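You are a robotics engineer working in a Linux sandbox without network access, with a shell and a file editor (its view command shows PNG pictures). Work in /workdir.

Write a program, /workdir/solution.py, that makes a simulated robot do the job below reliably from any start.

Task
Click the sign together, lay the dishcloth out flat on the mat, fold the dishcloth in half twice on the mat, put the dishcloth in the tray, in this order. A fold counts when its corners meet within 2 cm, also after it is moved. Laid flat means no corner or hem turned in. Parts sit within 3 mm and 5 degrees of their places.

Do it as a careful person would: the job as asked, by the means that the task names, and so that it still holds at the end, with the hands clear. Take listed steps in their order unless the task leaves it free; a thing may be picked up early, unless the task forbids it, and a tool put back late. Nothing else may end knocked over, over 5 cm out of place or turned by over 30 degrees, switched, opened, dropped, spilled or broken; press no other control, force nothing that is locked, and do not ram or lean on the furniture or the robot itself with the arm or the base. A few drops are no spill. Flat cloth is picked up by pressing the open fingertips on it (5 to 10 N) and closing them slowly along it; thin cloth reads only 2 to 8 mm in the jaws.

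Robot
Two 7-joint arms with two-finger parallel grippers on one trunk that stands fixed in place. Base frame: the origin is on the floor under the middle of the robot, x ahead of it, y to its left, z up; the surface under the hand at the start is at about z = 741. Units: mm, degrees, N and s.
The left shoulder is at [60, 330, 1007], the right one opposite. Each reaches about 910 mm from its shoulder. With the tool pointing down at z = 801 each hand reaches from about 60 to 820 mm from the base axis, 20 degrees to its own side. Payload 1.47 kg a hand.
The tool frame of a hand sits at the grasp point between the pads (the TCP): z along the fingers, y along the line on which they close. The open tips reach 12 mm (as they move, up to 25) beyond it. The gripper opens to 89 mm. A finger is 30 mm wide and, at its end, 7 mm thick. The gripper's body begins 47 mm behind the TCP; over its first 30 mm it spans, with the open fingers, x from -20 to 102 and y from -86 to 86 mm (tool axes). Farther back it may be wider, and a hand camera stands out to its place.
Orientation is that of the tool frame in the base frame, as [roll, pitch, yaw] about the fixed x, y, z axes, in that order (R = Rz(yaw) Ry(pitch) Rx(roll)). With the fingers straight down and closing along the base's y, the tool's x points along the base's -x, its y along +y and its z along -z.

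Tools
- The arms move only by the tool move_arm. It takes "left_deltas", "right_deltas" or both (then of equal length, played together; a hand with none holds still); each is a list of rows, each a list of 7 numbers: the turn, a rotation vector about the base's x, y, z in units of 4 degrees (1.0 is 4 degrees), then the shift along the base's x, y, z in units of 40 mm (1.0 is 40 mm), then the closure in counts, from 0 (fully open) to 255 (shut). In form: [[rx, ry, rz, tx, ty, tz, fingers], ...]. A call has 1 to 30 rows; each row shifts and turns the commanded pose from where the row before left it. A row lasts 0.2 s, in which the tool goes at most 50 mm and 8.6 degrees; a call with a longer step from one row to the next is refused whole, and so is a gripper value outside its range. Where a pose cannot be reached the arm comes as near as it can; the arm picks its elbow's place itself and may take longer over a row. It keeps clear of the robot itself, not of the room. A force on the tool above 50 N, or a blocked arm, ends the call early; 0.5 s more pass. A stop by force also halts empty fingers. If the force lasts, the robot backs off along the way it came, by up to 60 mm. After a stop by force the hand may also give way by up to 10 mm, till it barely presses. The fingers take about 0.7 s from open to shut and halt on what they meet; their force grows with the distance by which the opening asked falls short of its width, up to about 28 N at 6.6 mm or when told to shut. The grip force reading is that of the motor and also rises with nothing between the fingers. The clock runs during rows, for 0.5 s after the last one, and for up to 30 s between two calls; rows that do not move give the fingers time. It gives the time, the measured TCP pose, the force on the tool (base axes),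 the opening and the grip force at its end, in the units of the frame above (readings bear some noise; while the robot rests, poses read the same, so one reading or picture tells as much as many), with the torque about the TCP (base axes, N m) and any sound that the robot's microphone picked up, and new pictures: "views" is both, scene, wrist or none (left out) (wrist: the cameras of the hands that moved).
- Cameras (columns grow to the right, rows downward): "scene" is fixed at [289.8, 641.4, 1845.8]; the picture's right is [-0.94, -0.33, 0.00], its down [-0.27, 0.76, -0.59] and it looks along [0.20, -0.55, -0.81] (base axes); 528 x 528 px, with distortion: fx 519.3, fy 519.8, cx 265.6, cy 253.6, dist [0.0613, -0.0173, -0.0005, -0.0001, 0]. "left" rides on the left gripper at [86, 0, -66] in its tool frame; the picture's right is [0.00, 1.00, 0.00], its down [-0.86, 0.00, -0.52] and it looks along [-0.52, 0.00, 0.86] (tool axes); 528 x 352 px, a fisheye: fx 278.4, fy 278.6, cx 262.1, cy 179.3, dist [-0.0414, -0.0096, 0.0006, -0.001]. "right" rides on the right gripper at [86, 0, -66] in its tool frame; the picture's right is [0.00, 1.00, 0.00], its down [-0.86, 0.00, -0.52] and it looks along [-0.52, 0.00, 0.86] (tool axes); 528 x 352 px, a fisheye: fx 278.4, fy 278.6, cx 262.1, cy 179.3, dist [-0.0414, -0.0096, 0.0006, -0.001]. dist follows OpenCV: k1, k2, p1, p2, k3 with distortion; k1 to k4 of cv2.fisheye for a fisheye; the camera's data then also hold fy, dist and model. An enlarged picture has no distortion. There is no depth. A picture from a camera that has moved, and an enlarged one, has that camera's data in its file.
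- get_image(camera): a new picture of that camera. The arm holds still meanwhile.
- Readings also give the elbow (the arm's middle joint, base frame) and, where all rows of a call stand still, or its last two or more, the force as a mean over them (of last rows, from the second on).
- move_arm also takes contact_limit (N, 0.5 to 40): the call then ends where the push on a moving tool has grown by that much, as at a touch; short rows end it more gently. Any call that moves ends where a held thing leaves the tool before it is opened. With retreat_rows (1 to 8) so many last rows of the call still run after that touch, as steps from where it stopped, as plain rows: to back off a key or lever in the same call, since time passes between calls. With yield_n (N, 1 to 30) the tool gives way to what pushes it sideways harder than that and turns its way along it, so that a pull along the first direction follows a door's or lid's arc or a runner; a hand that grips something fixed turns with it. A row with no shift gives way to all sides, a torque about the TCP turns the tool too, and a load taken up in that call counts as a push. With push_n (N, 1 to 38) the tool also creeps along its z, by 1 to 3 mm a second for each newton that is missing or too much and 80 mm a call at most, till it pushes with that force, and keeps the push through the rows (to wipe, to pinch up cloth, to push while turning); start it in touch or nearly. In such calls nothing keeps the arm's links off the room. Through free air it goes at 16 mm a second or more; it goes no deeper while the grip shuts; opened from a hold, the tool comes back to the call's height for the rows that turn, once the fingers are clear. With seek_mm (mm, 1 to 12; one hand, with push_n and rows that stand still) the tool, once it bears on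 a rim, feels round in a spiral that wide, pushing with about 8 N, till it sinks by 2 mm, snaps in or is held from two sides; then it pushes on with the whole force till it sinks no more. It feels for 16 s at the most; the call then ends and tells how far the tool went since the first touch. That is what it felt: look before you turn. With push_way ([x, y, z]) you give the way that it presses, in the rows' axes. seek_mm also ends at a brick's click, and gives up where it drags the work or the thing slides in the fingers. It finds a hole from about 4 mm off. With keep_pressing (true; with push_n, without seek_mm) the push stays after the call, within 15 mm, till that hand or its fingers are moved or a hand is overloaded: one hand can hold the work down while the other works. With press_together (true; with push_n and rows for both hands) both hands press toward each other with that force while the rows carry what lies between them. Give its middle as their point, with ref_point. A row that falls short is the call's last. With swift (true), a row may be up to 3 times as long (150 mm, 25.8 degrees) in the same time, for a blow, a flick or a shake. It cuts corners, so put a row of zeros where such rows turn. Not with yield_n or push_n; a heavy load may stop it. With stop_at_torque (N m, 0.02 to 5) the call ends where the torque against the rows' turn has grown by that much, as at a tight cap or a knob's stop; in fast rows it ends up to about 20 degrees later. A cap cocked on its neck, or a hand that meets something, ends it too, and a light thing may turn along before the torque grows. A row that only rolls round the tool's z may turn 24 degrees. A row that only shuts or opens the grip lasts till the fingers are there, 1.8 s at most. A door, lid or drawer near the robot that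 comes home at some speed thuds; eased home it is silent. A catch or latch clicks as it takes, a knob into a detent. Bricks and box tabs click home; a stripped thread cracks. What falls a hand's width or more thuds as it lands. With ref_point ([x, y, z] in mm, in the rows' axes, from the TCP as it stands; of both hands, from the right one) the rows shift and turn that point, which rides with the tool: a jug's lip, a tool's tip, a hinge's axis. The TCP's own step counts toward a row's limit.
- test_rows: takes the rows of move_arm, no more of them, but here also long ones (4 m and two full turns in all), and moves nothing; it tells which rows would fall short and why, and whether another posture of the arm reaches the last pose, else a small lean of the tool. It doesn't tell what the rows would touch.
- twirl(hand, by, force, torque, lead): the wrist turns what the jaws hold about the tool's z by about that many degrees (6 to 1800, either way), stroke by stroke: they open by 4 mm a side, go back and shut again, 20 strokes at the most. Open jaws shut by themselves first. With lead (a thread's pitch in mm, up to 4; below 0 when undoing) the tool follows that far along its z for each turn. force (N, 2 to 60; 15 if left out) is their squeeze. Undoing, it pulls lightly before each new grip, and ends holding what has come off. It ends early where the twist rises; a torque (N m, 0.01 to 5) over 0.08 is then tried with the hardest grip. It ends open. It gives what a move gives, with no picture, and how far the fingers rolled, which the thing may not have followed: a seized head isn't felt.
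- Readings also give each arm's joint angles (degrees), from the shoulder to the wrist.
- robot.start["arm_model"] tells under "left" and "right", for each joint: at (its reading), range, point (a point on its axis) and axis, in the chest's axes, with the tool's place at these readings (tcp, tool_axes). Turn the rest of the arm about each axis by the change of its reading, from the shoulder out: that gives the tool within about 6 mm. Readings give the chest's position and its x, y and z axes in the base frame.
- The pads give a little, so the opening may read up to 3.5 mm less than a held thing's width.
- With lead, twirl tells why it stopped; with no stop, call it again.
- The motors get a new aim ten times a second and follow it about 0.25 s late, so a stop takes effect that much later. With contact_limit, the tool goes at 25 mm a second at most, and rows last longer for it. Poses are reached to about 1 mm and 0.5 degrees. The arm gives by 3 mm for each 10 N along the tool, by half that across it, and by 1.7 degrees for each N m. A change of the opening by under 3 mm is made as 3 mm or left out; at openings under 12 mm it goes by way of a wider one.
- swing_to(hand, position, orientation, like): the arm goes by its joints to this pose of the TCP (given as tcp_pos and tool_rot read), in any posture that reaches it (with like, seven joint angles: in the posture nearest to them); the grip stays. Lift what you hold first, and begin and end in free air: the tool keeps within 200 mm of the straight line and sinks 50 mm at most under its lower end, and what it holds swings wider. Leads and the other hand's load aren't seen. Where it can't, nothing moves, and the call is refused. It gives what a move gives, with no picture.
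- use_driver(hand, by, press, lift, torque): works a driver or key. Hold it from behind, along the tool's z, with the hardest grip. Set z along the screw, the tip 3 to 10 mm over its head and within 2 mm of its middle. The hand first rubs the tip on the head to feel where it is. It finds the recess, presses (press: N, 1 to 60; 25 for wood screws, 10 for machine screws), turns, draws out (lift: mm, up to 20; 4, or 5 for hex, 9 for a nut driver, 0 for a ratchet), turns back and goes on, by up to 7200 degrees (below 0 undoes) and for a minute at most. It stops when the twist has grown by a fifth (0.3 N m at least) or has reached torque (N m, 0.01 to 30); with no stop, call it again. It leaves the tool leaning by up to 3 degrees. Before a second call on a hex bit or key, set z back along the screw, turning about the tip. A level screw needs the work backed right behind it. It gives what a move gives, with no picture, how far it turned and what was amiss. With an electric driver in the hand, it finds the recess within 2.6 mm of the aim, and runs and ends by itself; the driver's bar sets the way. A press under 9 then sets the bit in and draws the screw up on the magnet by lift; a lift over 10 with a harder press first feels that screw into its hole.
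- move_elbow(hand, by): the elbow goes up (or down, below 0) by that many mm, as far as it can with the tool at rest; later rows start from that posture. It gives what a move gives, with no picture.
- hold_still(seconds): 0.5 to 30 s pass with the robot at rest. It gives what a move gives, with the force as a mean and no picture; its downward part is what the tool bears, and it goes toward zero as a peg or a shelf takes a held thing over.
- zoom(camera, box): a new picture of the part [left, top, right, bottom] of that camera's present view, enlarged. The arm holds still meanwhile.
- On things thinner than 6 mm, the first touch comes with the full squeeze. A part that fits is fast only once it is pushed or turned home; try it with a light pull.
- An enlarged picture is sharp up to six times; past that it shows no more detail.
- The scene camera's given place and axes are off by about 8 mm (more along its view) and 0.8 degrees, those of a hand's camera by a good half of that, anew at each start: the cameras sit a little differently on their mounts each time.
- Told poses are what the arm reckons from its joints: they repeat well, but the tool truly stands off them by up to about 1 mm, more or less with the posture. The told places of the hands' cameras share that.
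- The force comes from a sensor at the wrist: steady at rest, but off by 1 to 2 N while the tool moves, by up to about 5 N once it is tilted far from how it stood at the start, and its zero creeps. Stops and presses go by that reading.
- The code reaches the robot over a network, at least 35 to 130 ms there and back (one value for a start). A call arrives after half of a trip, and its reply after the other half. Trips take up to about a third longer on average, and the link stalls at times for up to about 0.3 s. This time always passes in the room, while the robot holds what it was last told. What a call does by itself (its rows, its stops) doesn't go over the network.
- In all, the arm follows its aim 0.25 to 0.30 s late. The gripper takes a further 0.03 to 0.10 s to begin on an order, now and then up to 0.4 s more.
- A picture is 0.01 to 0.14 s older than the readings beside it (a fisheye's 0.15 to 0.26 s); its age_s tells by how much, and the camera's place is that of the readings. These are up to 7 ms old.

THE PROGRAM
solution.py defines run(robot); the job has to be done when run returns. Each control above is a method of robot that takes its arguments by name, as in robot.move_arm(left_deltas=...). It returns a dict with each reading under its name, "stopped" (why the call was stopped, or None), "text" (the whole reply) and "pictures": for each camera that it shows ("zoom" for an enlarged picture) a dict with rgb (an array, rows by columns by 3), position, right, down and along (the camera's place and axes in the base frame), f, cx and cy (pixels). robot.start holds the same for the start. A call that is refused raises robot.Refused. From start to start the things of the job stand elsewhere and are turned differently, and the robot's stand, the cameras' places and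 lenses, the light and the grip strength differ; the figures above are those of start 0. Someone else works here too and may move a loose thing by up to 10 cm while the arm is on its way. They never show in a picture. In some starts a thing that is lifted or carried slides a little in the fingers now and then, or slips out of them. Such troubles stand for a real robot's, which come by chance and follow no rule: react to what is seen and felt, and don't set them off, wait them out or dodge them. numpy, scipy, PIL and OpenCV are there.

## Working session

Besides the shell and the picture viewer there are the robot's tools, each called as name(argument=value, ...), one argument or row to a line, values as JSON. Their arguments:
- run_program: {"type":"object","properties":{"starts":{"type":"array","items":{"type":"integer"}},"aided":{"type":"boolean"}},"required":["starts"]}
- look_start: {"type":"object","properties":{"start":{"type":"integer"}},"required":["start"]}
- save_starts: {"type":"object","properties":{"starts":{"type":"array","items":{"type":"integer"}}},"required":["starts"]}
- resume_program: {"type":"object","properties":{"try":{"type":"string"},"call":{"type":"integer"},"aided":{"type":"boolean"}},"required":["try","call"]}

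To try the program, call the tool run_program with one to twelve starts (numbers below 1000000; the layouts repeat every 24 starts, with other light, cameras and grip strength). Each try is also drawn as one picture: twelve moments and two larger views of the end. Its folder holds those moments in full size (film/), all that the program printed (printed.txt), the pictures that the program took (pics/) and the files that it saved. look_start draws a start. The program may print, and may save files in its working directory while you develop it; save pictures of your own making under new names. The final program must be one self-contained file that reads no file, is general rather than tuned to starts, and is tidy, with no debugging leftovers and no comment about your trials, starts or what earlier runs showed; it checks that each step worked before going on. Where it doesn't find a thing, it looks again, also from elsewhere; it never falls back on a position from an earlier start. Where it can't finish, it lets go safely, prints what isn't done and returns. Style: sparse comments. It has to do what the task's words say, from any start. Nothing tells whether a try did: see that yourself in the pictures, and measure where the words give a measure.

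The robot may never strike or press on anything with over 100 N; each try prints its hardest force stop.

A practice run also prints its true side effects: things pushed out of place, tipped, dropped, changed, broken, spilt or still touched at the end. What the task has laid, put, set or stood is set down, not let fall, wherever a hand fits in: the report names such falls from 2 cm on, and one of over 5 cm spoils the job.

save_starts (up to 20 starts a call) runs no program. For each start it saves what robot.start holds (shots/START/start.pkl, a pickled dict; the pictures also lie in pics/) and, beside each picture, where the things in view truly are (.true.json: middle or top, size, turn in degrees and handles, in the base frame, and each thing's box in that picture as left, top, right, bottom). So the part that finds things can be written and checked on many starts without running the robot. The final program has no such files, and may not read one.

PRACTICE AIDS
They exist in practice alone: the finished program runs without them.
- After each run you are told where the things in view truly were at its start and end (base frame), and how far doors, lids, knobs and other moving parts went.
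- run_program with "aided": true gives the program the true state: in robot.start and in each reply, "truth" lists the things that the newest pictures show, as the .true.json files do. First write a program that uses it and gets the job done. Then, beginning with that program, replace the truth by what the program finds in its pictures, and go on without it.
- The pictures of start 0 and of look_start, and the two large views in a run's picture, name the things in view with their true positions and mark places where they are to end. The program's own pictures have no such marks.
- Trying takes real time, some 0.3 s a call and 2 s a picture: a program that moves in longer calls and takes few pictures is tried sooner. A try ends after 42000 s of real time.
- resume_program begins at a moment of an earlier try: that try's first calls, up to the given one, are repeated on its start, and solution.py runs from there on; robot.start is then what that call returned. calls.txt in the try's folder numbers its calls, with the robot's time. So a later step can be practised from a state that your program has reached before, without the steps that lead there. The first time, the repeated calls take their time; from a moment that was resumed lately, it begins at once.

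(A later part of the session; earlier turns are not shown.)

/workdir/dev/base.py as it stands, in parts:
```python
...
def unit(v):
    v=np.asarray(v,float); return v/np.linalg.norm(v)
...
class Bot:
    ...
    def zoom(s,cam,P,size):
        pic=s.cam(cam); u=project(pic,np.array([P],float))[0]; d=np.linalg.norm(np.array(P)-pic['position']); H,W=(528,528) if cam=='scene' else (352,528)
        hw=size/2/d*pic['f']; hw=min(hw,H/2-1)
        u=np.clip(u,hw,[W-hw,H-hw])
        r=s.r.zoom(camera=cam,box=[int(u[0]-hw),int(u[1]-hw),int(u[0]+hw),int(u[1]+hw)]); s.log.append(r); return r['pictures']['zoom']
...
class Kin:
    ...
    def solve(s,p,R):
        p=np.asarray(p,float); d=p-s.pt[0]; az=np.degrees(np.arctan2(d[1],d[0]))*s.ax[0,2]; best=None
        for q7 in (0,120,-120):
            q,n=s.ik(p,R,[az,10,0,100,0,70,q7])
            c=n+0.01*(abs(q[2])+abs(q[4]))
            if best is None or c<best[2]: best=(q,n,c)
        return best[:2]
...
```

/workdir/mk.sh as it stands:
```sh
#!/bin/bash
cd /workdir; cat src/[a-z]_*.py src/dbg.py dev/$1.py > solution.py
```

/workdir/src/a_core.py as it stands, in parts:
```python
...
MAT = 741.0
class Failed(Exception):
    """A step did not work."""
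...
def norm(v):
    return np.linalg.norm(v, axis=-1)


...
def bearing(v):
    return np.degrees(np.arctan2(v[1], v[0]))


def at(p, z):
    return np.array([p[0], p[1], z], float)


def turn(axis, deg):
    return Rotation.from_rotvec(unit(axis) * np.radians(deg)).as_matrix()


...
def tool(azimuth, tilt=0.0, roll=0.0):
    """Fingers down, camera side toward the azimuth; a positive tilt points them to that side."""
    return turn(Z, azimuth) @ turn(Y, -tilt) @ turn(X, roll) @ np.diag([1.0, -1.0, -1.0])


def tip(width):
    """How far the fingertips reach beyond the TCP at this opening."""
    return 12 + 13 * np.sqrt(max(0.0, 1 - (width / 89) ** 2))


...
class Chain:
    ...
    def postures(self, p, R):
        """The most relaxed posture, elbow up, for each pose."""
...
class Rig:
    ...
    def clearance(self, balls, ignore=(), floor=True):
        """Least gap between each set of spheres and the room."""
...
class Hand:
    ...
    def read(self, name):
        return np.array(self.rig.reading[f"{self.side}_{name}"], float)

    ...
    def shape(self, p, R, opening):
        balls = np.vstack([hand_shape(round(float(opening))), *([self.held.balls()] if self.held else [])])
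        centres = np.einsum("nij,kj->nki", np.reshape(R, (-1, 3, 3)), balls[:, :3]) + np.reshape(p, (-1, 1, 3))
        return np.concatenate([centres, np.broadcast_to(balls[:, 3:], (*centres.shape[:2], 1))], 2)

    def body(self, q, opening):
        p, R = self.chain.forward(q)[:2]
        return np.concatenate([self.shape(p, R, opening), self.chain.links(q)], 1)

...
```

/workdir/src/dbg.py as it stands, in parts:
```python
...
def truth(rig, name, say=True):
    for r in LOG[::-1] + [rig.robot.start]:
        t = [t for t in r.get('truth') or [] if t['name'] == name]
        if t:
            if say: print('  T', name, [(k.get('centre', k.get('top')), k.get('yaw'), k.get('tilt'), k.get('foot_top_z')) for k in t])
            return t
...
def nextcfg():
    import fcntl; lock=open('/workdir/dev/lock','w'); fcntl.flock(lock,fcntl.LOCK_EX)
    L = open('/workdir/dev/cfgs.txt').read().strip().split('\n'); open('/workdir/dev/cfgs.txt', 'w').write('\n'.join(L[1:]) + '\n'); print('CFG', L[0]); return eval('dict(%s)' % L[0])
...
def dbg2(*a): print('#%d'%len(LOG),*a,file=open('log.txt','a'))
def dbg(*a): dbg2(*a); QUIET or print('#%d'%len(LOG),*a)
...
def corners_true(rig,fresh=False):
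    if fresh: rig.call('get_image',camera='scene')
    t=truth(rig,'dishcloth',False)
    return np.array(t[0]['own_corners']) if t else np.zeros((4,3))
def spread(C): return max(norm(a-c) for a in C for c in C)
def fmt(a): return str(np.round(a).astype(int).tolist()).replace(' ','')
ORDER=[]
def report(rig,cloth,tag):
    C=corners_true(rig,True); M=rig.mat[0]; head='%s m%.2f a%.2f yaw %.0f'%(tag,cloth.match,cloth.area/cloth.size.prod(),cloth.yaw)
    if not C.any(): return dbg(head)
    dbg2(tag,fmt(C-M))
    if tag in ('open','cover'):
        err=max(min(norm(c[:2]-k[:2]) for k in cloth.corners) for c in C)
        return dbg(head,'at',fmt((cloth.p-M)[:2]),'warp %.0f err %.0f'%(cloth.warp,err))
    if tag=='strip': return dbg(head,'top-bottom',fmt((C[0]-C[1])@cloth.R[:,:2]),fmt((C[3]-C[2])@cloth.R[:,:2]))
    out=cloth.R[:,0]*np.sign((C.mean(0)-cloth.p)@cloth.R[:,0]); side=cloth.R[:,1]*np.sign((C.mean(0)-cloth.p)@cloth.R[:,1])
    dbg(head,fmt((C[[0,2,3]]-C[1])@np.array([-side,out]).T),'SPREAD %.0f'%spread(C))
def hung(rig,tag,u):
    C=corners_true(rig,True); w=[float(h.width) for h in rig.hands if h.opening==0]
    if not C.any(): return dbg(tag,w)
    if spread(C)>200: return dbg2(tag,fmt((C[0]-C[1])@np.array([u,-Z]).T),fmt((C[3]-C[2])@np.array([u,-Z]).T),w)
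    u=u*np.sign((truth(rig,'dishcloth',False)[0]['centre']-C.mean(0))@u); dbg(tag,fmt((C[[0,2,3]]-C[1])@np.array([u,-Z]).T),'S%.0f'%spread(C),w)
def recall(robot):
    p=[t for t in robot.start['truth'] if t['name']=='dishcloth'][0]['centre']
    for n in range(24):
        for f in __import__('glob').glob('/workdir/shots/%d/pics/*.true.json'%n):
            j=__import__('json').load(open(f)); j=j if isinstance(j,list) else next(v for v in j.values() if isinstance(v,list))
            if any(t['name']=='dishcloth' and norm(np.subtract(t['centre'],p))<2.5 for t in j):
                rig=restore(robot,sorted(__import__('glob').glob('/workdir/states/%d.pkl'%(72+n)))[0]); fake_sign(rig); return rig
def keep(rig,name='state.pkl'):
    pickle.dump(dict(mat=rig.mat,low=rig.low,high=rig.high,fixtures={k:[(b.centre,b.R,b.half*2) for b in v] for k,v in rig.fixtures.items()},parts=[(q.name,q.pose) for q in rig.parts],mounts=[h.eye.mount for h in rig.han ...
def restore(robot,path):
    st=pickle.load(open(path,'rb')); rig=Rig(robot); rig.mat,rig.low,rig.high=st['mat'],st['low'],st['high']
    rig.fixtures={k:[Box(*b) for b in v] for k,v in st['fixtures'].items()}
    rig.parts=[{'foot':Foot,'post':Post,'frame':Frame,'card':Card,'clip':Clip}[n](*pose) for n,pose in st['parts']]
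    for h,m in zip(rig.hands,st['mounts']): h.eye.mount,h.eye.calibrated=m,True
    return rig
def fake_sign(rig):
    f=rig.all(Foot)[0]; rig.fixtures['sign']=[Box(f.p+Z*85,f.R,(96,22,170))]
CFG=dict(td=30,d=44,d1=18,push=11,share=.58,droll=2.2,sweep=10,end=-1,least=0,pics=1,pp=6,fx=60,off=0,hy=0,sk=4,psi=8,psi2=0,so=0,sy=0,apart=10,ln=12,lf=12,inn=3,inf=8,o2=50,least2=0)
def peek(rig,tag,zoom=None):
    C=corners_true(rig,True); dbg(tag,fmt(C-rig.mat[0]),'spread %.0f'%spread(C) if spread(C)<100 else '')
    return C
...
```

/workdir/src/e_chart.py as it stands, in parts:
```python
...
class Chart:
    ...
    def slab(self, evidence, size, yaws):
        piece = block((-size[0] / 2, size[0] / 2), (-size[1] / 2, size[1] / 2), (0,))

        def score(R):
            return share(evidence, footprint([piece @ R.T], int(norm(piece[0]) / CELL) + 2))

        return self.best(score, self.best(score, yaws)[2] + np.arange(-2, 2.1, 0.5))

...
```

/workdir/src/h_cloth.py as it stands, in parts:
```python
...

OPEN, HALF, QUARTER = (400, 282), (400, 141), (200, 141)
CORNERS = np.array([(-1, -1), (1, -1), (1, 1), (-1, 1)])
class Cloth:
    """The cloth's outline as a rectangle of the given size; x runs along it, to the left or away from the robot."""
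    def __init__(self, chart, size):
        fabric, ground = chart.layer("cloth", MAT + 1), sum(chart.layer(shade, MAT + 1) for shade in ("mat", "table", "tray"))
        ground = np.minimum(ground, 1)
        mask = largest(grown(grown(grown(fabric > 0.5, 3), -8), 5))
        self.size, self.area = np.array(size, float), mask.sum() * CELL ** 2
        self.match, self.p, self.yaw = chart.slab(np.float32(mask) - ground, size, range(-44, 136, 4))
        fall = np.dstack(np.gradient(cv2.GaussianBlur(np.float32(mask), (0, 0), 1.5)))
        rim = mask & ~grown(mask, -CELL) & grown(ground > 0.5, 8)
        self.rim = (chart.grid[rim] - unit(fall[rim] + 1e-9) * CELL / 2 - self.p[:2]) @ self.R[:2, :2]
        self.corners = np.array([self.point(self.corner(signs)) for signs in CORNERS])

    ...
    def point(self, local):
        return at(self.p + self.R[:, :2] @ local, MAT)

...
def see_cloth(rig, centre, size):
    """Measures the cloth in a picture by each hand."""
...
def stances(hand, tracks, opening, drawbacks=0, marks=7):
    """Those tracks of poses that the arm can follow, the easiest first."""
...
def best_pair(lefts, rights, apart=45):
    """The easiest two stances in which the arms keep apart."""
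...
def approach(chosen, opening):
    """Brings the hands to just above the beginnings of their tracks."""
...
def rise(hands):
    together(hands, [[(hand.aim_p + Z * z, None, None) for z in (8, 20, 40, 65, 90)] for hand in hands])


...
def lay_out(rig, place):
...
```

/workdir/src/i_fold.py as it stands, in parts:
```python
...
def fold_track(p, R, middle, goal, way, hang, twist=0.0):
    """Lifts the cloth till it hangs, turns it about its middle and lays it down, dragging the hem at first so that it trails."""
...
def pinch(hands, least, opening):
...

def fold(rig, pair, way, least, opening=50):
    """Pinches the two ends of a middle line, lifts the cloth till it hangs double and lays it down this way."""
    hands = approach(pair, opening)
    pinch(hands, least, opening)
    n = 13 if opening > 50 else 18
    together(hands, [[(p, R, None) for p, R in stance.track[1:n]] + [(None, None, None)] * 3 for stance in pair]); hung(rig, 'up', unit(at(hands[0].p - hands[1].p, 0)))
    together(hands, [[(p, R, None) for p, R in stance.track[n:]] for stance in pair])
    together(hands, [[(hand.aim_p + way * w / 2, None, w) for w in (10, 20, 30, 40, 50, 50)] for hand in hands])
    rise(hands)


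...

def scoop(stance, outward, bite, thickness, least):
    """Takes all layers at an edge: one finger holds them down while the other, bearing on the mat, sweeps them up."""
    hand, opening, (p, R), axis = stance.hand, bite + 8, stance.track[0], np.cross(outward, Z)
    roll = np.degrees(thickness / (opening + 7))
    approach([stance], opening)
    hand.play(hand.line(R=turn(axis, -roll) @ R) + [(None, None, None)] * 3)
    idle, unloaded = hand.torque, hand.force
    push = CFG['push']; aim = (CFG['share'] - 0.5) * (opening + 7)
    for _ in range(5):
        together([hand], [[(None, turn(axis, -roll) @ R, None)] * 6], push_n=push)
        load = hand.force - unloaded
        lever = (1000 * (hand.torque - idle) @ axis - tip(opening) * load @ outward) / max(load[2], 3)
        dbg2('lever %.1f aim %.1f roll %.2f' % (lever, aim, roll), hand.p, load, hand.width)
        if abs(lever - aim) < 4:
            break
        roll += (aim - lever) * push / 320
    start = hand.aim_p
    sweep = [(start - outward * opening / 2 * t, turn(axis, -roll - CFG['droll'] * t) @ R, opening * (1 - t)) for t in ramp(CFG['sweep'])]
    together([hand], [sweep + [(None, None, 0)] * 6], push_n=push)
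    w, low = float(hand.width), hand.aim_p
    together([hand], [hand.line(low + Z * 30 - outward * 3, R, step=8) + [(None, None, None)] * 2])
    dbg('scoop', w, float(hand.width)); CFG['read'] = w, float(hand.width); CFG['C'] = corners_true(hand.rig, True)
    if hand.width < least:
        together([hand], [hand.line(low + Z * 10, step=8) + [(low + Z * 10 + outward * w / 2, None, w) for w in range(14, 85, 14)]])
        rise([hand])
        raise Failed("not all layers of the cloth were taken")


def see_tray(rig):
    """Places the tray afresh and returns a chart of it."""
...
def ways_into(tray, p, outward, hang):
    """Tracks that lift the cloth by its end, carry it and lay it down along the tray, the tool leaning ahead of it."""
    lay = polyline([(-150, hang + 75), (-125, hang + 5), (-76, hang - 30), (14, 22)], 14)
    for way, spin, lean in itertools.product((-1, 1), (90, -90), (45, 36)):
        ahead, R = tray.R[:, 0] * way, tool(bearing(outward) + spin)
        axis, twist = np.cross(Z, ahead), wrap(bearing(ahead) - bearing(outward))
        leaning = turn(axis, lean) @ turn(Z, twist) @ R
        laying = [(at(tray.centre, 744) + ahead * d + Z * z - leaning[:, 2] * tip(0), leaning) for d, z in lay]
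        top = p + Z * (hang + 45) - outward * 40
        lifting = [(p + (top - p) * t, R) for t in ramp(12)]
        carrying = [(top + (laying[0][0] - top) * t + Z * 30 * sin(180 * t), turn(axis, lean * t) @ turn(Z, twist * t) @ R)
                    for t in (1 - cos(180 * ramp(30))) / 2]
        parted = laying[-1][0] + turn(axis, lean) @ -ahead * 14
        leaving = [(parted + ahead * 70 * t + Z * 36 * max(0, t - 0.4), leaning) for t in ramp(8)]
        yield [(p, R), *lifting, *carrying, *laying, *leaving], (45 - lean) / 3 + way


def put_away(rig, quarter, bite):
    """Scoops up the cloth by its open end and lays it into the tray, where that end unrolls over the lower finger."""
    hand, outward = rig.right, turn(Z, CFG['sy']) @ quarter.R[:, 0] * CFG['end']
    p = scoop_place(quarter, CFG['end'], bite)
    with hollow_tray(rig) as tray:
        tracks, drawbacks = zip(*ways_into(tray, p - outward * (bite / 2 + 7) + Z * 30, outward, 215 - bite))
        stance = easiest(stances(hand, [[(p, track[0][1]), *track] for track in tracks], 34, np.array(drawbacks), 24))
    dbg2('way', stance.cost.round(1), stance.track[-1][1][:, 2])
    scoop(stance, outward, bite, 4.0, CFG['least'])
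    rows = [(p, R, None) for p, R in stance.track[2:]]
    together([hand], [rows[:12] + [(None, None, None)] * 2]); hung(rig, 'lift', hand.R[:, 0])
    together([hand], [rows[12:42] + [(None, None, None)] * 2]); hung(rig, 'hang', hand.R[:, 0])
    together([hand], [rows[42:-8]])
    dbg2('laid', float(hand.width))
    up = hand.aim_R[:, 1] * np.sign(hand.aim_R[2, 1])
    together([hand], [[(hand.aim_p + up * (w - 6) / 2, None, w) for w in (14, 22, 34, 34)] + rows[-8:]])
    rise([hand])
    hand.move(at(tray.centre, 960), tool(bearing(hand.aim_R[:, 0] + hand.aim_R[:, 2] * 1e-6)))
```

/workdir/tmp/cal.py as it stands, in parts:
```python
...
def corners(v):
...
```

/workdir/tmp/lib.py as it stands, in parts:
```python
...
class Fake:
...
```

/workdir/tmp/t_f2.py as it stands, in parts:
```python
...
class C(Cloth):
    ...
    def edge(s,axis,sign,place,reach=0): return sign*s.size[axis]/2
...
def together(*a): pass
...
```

View /workdir/tmp/a.png

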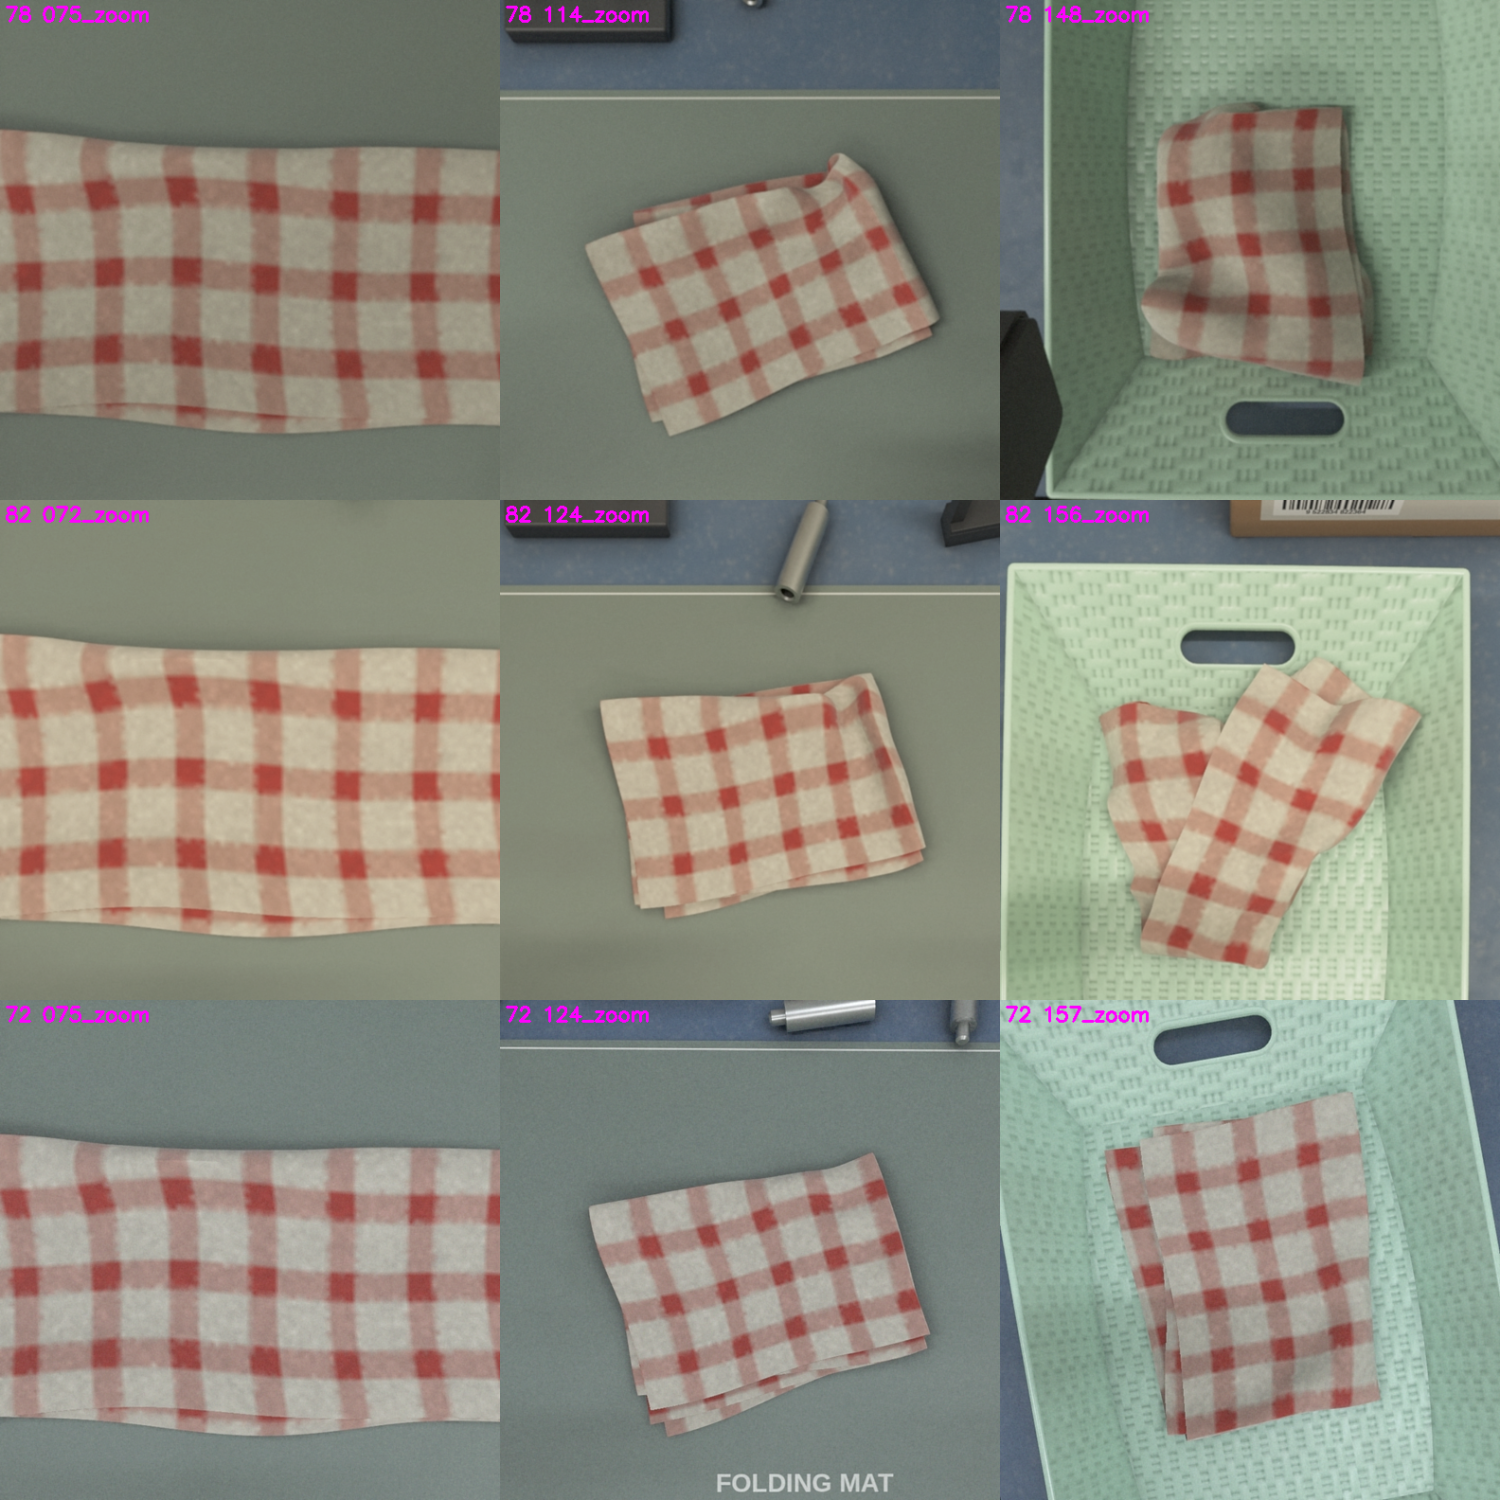

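```bash
cd /workdir && cp src/i_fold.py dev/old_fold_A.py && cp src/dbg.py dev/old_dbg_A.py && python3 - <<'P'
import re
s=open('src/i_fold.py').read()
a=s.index('def fold(rig, pair'); b=s.index('def scoop(stance')
new='''def fold(rig, pair, way, least, opening, hang):
    """Pinches the two ends of a middle line, lifts the cloth till it hangs double and lays it down this way."""
    hands = approach(pair, opening)
    pinch(hands, least, opening)
    n = hang // 12 + 1
    together(hands, [[(p, R, None) for p, R in stance.track[1:n]] + [(None, None, None)] * 3 for stance in pair]); hung(rig, 'up', unit(at(hands[0].p - hands[1].p, 0)))
    together(hands, [[(p, R, None) for p, R in stance.track[n:]] for stance in pair])
    together(hands, [[(hand.aim_p + way * w / 2, None, w) for w in (10, 20, 30, 40, 50, 50)] for hand in hands])
    rise(hands)


def fold_across(rig, cloth):
    """Leaves the lower layer a little proud, for the second fold to take hold of."""
    c = CFG
    ends = (cloth.corners[0] + cloth.corners[1]) / 2, (cloth.corners[2] + cloth.corners[3]) / 2
    middle, line = (ends[0] + ends[1]) / 2, unit(ends[0] - ends[1])
    way = np.cross(line, Z)
    grips = [end - line * sign * c['in1'] - way * c['off'] + Z * tip(50) for end, sign in zip(ends, (1, -1))]
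    best = []
    for reach, far in itertools.product((100, 70, 130), (0, 1)):
        goal = middle + way * ((rig.mat[0] - middle) @ way + reach)
        with contextlib.suppress(Failed):
            best.append(best_pair(*(stances(hand, [fold_track(grips[far != i], tool(bearing(line) + spin + c['psi']), middle, goal, way, 210)
                                                   for spin in (0, 180)], 50, abs(reach - 100) / 10, 16) for i, hand in enumerate(rig.hands))))
    if not best:
        raise Failed("the hands cannot reach the cloth")
    pair = min(best, key=lambda pair: pair[0].cost + pair[1].cost)
    dbg2('pairs', [(round(p[0].cost, 1), round(p[1].cost, 1)) for p in best])
    fold(rig, pair, way, 1.2, 50, 210)
    together(rig.hands, [hand.line(hand.aim_p + Y * hand.sign * 110 + Z * 60, rows=6) for hand in rig.hands])
    return at((pair[0].track[-1][0] + pair[1].track[-1][0]) / 2, MAT) - way * 100


def fold_again(rig, half):
    """One hand takes the crease, the other the lower layer's margin, which carries the upper layer with it."""
    c = CFG
    along = ((half.corners.mean(0) - half.p) @ half.R)[0] + c['hy']
    middle, way = half.point((along, 0)), half.R[:, 0]
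    goal = middle + way * ((rig.mat[0] - middle) @ way + c['fx'])
    choices = []
    for hand, lean, inset, skew in ((rig.left, c['ln'], c['inn'], 0), (rig.right, c['lf'], c['inf'], c['sk'])):
        tracks = []
        for spin in (0, 180):
            R = tool(bearing(half.R[:, 1] * hand.sign) + c['psi2'], -lean)
            p = half.point((along + skew, half.edge(1, hand.sign, along) - hand.sign * inset)) - R @ (15, 0, tip(c['o2']))
            tracks.append(fold_track(p, R @ turn(Z, spin), middle, goal, way, 151))
        choices.append(stances(hand, tracks, c['o2'], marks=12))
    fold(rig, best_pair(*choices, c['apart']), way, c['least2'], c['o2'], 151)
    return goal - way * 70


def scoop_place(cloth, end, bite):
    """Where the tool starts to scoop the middle of this end of the cloth."""
    side = cloth.edge(1, -1, end * (cloth.size[0] / 2 - 35)) + 98 - CFG['so']
    return cloth.point((cloth.edge(0, end, side, 25) - end * (bite / 2 - 4), side)) + Z * (tip(bite + 8) + 2)


'''
s=s[:a]+new+s[b:]
s=s.replace("outward, 215 - bite))","outward, 156 - bite))").replace("[(-150, hang + 75), (-125, hang + 5), (-76, hang - 30), (14, 22)]","[(-140, hang + 75), (-115, hang + 5), (-66, hang - 30), (CFG['tx'], 22)]")
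open('src/i_fold.py','w').write(s)
s=open('src/h_cloth.py').read()
s=s.replace("(400, 282), (400, 141), (200, 141)","(400, 282), (282, 200), (141, 200)")
s=s.replace("chart.slab(np.float32(mask) - ground, size, range(-44, 136, 4))","chart.slab(np.float32(mask) - ground, size, range(-44, 136 if size == OPEN else 48, 4))")
open('src/h_cloth.py','w').write(s)
s=open('src/dbg.py').read()
s=s.replace("return np.array(t[0]['own_corners']) if t else","return np.array(t[0]['own_corners'])[ORDER or [0,1,2,3]] if t else")
s=s.replace("""        err=max(min""","""        C0=np.array(truth(rig,'dishcloth',False)[0]['own_corners']); ORDER[:]=[int(((C0-C0.mean(0))@d).argmax()) for d in ((1,1,0),(1,-1,0),(-1,-1,0),(-1,1,0))]
        err=max(min""")
s=s.replace("end=-1","end=1").replace("sk=4,psi=8","sk=0,psi=0,in1=22,tx=30")
open('src/dbg.py','w').write(s)
P
cat > dev/e60.py <<'P'
def run(robot):
    global QUIET,CAP; QUIET=True; c=CFG; c.update(nextcfg())
    rig=recall(robot); keep(rig)
    try:
        cloth=lay_out(rig,rig.mat[0]+Y*350); dbg('flat')
        place=fold_across(rig,cloth); dbg('folded')
        QUIET=False
        half=see_cloth(rig,place,HALF); report(rig,half,'strip'); rig.right.eye.zoom(half.p,360)
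        place=fold_again(rig,half)
        if c['td']: see_tray(rig)
        q=see_cloth(rig,place,QUARTER); report(rig,q,'quarter'); rig.right.eye.zoom(q.p,300)
        if c['td']:
            put_away(rig,q,c['td'])
            laid=Cloth(see_tray(rig),QUARTER); report(rig,laid,'tray'); rig.right.eye.zoom(laid.p,300)
    except (Failed,Hopeless) as why: print('FAILED',why); peek(rig,'end')
P
cat tmp/t_f2.py; cat tmp/lib.py | head -50; cat mk.sh
```

```text
exec(open('/workdir/tmp/lib.py').read())
class C(Cloth):
    def __init__(s,p): s.p=p; s.yaw=90; s.size=np.array(HALF,float); s.corners=np.array([s.point(k*s.size/2) for k in CORNERS])
    def edge(s,axis,sign,place,reach=0): return sign*s.size[axis]/2
def fold(rig,pair,*a): print('  pair',[(float(s.cost.round(1)),fmt(s.track[0][0]-rig.mat[0])) for s in pair])
def together(*a): pass
dbg2=print
import sys; CFG.update(eval('dict(%s)'%(sys.argv[1] if len(sys.argv)>1 else '')))
for n in range(72,84):
    rig=restore(Fake(n%24),f'/workdir/states/{n}.pkl'); M=rig.mat[0]; fake_sign(rig); print(n,fmt(M[:2]),end=' ')
    try: fold_across(rig,C(M+X*(CFG['fx']-60)))
    except Failed as e: print('  FAIL',e)
import glob,pickle
exec(''.join(open(f).read() for f in sorted(glob.glob('/workdir/src/[a-z]_*.py')))+open('/workdir/src/dbg.py').read())
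class Fake:
    def __init__(s,n): s.start=pickle.load(open(f'/workdir/shots/{n}/start.pkl','rb'))
def survey(n):
    d=glob.glob(f'/workdir/runs/04[45]_start{n+24}/out.pkl')[0]; o=pickle.load(open(d,'rb'))
    T={}
    for t in o.pop('truth'): T.setdefault(t['name'],[]).append(t)
    return {k:View(*v) for k,v in o.items()},T
def save(name,ims,cols,W=1600):
    ims=[np.clip(i,0,255).astype(np.uint8) for i in ims]; ims=[cv2.cvtColor(i,cv2.COLOR_GRAY2RGB) if i.ndim==2 else i for i in ims]
    h=max(i.shape[0] for i in ims); w=max(i.shape[1] for i in ims); out=np.zeros((h*((len(ims)+cols-1)//cols),w*cols,3),np.uint8)
    for k,i in enumerate(ims): out[h*(k//cols):,w*(k%cols):][:i.shape[0],:i.shape[1]]=i
    if out.shape[1]>W: out=cv2.resize(out,(W,out.shape[0]*W//out.shape[1]),interpolation=cv2.INTER_AREA)
    cv2.imwrite('/workdir/tmp/'+name,out[...,::-1])
def closeups(n):
    o=pickle.load(open(f'/workdir/runs/046_start{n}/out.pkl','rb')); return {k:View(*v) for k,v in o.items()}
def overlay(v,pieces,hidden=None,g=.6,sp=1.5):
    im=(255*(v.rgb/255)**g).astype(np.uint8).copy()
    pts,nr=outline(v,pieces,hidden or [],sp)
    for u in v.project(pts): cv2.circle(im,tuple((u*8).round().astype(int).tolist()),9,(255,255,0),-1,shift=3)
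    return im
def dark(v): return -np.log(cv2.GaussianBlur(v.rgb[...,2],(0,0),.8)+12)
import json
def picview(f,mount,width=89):
    j=json.load(open(f[:-3]+'json')); pic={k:(np.array(v) if not isinstance(v,str) else v) for k,v in j.items()}; pic['rgb']=cv2.imread(f)[...,::-1]
    A=np.array([j[k] for k in ('right','down','along')]); R=A.T@np.array([[0,1,0],[-cos(31.1),0,-sin(31.1)],[-sin(31.1),0,cos(31.1)]])
    return View(pic,pic['position']-R@[86,0,-66],R,width,np.array(mount))
def unpack(t):
    pic=dict(t[0]); pic['rgb']=cv2.imdecode(pic['rgb'],1); return View(pic,*t[1:])
KINDS={'foot':Foot,'post':Post,'frame':Frame,'card':Card,'clip':Clip}
def dataset(pat='runs/06[01]_start*/data.pkl'):
    for f in sorted(glob.glob(pat)):
        o=pickle.load(open(f,'rb')); rig=Rig(Fake(0)); st=o['state']; rig.mat,rig.low,rig.high=st['mat'],st['low'],st['high']
        rig.fixtures={k:[Box(*b) for b in v] for k,v in st['fixtures'].items()}
        rig.parts=[KINDS[n](*pose) for n,pose in st['parts'] if n!='post']+[true_part(t) for t in o['truth'].get('sign post',[])]
        yield int(f.split('start')[1].split('/')[0]),rig,o
#!/bin/bash
cd /workdir; cat src/[a-z]_*.py src/dbg.py dev/$1.py > solution.py
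```

```bash
cd /workdir && cat > tmp/t_fB.py <<'P'
exec(open('/workdir/tmp/lib.py').read())
class C(Cloth):
    def __init__(s,p,size,yaw): s.p=p; s.yaw=yaw; s.size=np.array(size,float); s.corners=np.array([s.point(k*s.size/2) for k in CORNERS])
    def edge(s,axis,sign,place,reach=0): return sign*s.size[axis]/2
def fold(rig,pair,*a): print('  pair',[(float(s.cost.round(1)),fmt((s.track[0][0]-rig.mat[0])[:2])) for s in pair],end='')
def together(*a): pass
class Stop(Exception): pass
def scoop(s,*a): print(' tray',s.cost.round(1),s.track[-1][1][:,2]); raise Stop
dbg2=lambda *a:0
import sys,time; CFG.update(eval('dict(%s)'%(sys.argv[1] if len(sys.argv)>1 else '')))
for n in range(72,84):
    rig=restore(Fake(n%24),f'/workdir/states/{n}.pkl'); M=rig.mat[0]; fake_sign(rig); print(n,fmt(M[:2]),end=' '); t=time.time()
    try:
        p=fold_across(rig,C(M,OPEN,90)); print(fmt(p-M),end='')
        p=fold_again(rig,C(p,HALF,0)); put_away(rig,C(p,QUARTER,0),30)
    except Failed as e: print('  FAIL',e)
    except Stop: pass
print(time.time()-t)
P
python3 tmp/t_fB.py
```

```text
72 [490,-98]   FAIL the hands cannot reach the cloth
73 [490,2]   FAIL the hands cannot reach the cloth
74 [492,-100]   FAIL the hands cannot reach the cloth
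75 [440,-146]   FAIL the hands cannot reach the cloth
76 [438,-148]   FAIL the hands cannot reach the cloth
77 [440,-48]   FAIL the hands cannot reach the cloth
78 [440,54]   FAIL the hands cannot reach the cloth
79 [390,-48]   FAIL the hands cannot reach the cloth
80 [440,2]   FAIL the hands cannot reach the cloth
81 [440,-148]   FAIL the hands cannot reach the cloth
82 [490,-48]   FAIL the hands cannot reach the cloth
83 [440,52]   FAIL the hands cannot reach the cloth
1.0999729633331299
```

```bash
cd /workdir && cat > tmp/t_dbg.py <<'P'
exec(open('/workdir/tmp/t_fB.py').read().split('for n in range')[0])
n=77; rig=restore(Fake(n%24),f'/workdir/states/{n}.pkl'); M=rig.mat[0]; fake_sign(rig)
print(rig.left.chain.limits)
for hand in rig.hands:
  for x in (119,-119):
    for spin in (0,180):
        tr=fold_track(M+X*x+Z*22,tool(spin),M,M-Y*100,-Y,210)
        q,w=hand.chain.postures(tr[0][0]+Z*60,tr[0][1]); out=[]
        for p,R in tr[::6]:
            q,s=hand.chain.solve(p[None],R[None],q,relax=6); out.append((round(s[0]),round(rig.clearance(hand.body(q,50),floor=False)[0])))
        print(hand.side,x,spin,out,fmt(q))
P
python3 tmp/t_dbg.py
```

```text
[[-175.  175.]
 [-116.  118.]
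 [-175.  175.]
 [  -3.  181.]
 [-175.  175.]
 [ -95.  178.]
 [-175.  175.]]
left 119 0 [(0, 28), (0, 30), (0, 73), (0, 93), (0, 91), (0, 97), (0, 87), (0, 80), (0, 45), (0, 62)] [[41,45,-1,75,1,59,40]]
left 119 180 [(1, 57), (1, 59), (1, 82), (1, 93), (1, 91), (2, 97), (2, 87), (1, 80), (1, 79), (1, 62)] [[39,45,2,75,-2,59,-139]]
left -119 0 [(0, 208), (0, 227), (0, 238), (0, 263), (0, 260), (0, 266), (0, 256), (0, 243), (0, 230), (0, 218)] [[59,17,-1,121,0,42,58]]
left -119 180 [(1, 254), (1, 267), (1, 295), (1, 320), (1, 318), (1, 323), (1, 314), (1, 302), (1, 289), (1, 218)] [[57,17,2,121,-1,42,-121]]
right 119 0 [(0, 28), (0, 30), (0, 73), (0, 93), (0, 91), (122, 99), (2, 87), (0, 80), (0, 45), (0, 62)] [[26,26,-1,108,0,46,25]]
right 119 180 [(1, 57), (1, 59), (1, 82), (1, 93), (1, 91), (121, 99), (2, 87), (1, 80), (1, 79), (1, 62)] [[23,26,3,108,-2,46,-154]]
right -119 0 [(0, 208), (0, 227), (0, 238), (0, 263), (0, 260), (0, 266), (0, 256), (0, 243), (0, 230), (0, 218)] [[42,-7,0,152,0,35,42]]
right -119 180 [(1, 254), (1, 267), (1, 295), (1, 305), (1, 300), (0, 293), (0, 294), (1, 299), (1, 289), (1, 218)] [[43,-7,-1,152,0,35,-138]]
```

```bash
cd /workdir && python3 - <<'P'
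s=open('src/i_fold.py').read()
s=s.replace("itertools.product((100, 70, 130), (0, 1))","itertools.product((100, 140, 180, 215), (0, 1))").replace("abs(reach - 100) / 10, 16) for i, hand in enumerate(rig.hands))))","abs(reach - 100) / 60, 16) for i, hand in enumerate(rig.hands)), 25))")
open('src/i_fold.py','w').write(s)
P
python3 tmp/t_fB.py
```

```text
72 [490,-98]   FAIL the hands cannot reach the cloth
73 [490,2]   FAIL the hands cannot reach the cloth
74 [492,-100]   FAIL the hands cannot reach the cloth
75 [440,-146]   FAIL the hands cannot reach the cloth
76 [438,-148]   FAIL the hands cannot reach the cloth
77 [440,-48]   pair [(0.8, '[-119,0]'), (1.8, '[119,0]')][0,-40,0]  pair [(0.2, '[0,47]'), (2.2, '[0,-122]')] tray 6.1 [ 0.58  0.1  -0.81]
78 [440,54]   FAIL the hands cannot reach the cloth
79 [390,-48]   pair [(0.1, '[-119,0]'), (0.5, '[119,0]')][0,0,0]  pair [(0.3, '[0,87]'), (3.1, '[0,-82]')] tray 7.4 [-0.59  0.05 -0.81]
80 [440,2]   pair [(1.5, '[-119,0]'), (4.5, '[119,0]')][0,-80,0]  pair [(0.7, '[0,7]'), (1.7, '[0,-162]')] tray 8.7 [ 0.59  0.03 -0.81]
81 [440,-148]   FAIL the hands cannot reach the cloth
82 [490,-48]   FAIL the hands cannot reach the cloth
83 [440,52]   FAIL the hands cannot reach the cloth
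1.5744280815124512
```

```bash
cd /workdir && cat > tmp/t_dbg.py <<'P'
exec(open('/workdir/tmp/t_fB.py').read().split('for n in range')[0])
def apart(pair):
    a, b = (stance.bodies[:, stance.bodies[0, :, 3] > 10] for stance in pair)
    d=(norm(a[:, :, None, :3] - b[:, None, :, :3]) - a[:, :, None, 3] - b[:, None, :, 3]); k=np.unravel_index(d.argmin(),d.shape)
    return round(d.min()),int(k[0]),int(k[1]-a.shape[1]),int(k[2]-a.shape[1])
for n in (72,73,75,78):
  rig=restore(Fake(n%24),f'/workdir/states/{n}.pkl'); M=rig.mat[0]; fake_sign(rig); print(n,M)
  for reach in (20,60,100,180):
    for far in (0,1):
        ch=[stances(h,[fold_track(M+X*(119 if far==i else -119)+Z*22,tool(spin),M,M-Y*reach,-Y,210) for spin in (0,180)],50,0,16) for i,h in enumerate(rig.hands)]
        print(reach,far,[len(c) for c in ch],[apart(p) for p in itertools.product(*ch)])
P
python3 tmp/t_dbg.py
```

```text
72 [490. -98. 741.]
20 0 [2, 2] [(-15, 8, -3, -11), (-15, 8, -3, -11), (-16, 8, -3, -11), (-16, 8, -3, -11)]
20 1 [2, 0] []
60 0 [0, 2] []
60 1 [2, 0] []
100 0 [0, 2] []
100 1 [2, 0] []
180 0 [0, 2] []
180 1 [2, 2] [(6, 5, -11, -3), (8, 5, -11, -3), (6, 5, -11, -3), (8, 5, -11, -3)]
73 [490.   2. 741.]
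20 0 [1, 0] []
20 1 [2, 0] []
60 0 [2, 2] [(-25, 8, -3, -11), (-25, 8, -3, -11), (-25, 8, -3, -11), (-25, 8, -3, -11)]
60 1 [2, 0] []
100 0 [2, 2] [(-19, 8, -3, -11), (-19, 8, -3, -11), (-18, 8, -3, -11), (-18, 8, -3, -11)]
100 1 [2, 0] []
180 0 [0, 0] []
180 1 [0, 0] []
75 [ 440. -146.  741.]
20 0 [2, 2] [(4, 8, -3, -11), (4, 8, -3, -11), (3, 8, -3, -11), (3, 8, -3, -11)]
20 1 [2, 2] [(7, 5, -11, -3), (6, 5, -11, -3), (7, 5, -11, -3), (6, 5, -11, -3)]
60 0 [0, 2] []
60 1 [2, 2] [(6, 5, -11, -3), (6, 5, -11, -3), (6, 5, -11, -3), (6, 5, -11, -3)]
100 0 [0, 2] []
100 1 [2, 2] [(5, 5, -11, -3), (6, 5, -11, -3), (5, 5, -11, -3), (6, 5, -11, -3)]
180 0 [0, 1] []
180 1 [2, 1] [(4, 5, -11, -3), (4, 5, -11, -3)]
78 [440.  54. 741.]
20 0 [1, 0] []
20 1 [1, 0] []
60 0 [1, 2] [(-25, 8, -3, -11), (-25, 8, -3, -11)]
60 1 [2, 0] []
100 0 [1, 2] [(-21, 8, -3, -11), (-21, 8, -3, -11)]
100 1 [2, 0] []
180 0 [2, 2] [(-6, 8, -3, -11), (-6, 8, -3, -11), (-6, 8, -3, -11), (-6, 8, -3, -11)]
180 1 [2, 0] []
```

```bash
cd /workdir && sed -i 's/in enumerate(rig.hands)), 25))/in enumerate(rig.hands)), 2))/; s/itertools.product((100, 140, 180, 215), (0, 1))/itertools.product((100, 70, 140, 180, 215), (0, 1))/' src/i_fold.py && python3 tmp/t_fB.py && cat > dev/cfgs.txt <<'P'
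psi=0
psi=0,inf=22
psi=8
psi=8,inf=22
psi=0,so=30
psi=-8
psi=0,inf=14,so=20
psi=0,sk=4,so=40
P
./mk.sh e60
```

```text
72 [490,-98]   pair [(1.5, '[-119,0]'), (1.5, '[119,0]')][0,-80,0]  pair [(0.7, '[0,7]'), (1.1, '[0,-162]')] tray 5.4 [ 0.58  0.1  -0.81]
73 [490,2]   FAIL the hands cannot reach the cloth
74 [492,-100]   FAIL the hands cannot reach the cloth
75 [440,-146]   pair [(0.1, '[-119,0]'), (1.0, '[119,0]')][0,0,0]  pair [(0.2, '[0,87]'), (2.8, '[0,-82]')] tray 6.3 [ 0.58 -0.12 -0.81]
76 [438,-148]   pair [(0.6, '[-119,0]'), (5.9, '[119,0]')][0,30,0]  pair [(0.2, '[0,117]'), (7.1, '[0,-52]')]  FAIL the hand cannot reach the cloth
77 [440,-48]   pair [(0.8, '[-119,0]'), (1.8, '[119,0]')][0,-40,0]  pair [(0.2, '[0,47]'), (2.2, '[0,-122]')] tray 6.1 [ 0.58  0.1  -0.81]
78 [440,54]   pair [(4.9, '[119,0]'), (3.2, '[-119,0]')][0,-115,0]  pair [(0.7, '[0,-28]'), (1.3, '[0,-197]')] tray 6.0 [-0.59  0.   -0.81]
79 [390,-48]   pair [(0.1, '[-119,0]'), (0.5, '[119,0]')][0,0,0]  pair [(0.3, '[0,87]'), (3.1, '[0,-82]')] tray 7.4 [-0.59  0.05 -0.81]
80 [440,2]   pair [(2.8, '[119,0]'), (2.0, '[-119,0]')][0,-80,0]  pair [(0.7, '[0,7]'), (1.7, '[0,-162]')] tray 8.7 [ 0.59  0.03 -0.81]
81 [440,-148]   pair [(0.1, '[-119,0]'), (0.1, '[119,0]')][0,0,0]  pair [(6.3, '[0,87]'), (2.9, '[0,-82]')] tray 6.3 [ 0.59  0.   -0.81]
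82 [490,-48]   pair [(1.5, '[-119,0]'), (11.9, '[119,0]')][0,-80,0]  pair [(0.7, '[0,7]'), (0.8, '[0,-162]')] tray 7.2 [ 0.59  0.   -0.81]
83 [440,52]   FAIL the hands cannot reach the cloth
1.784156322479248
```

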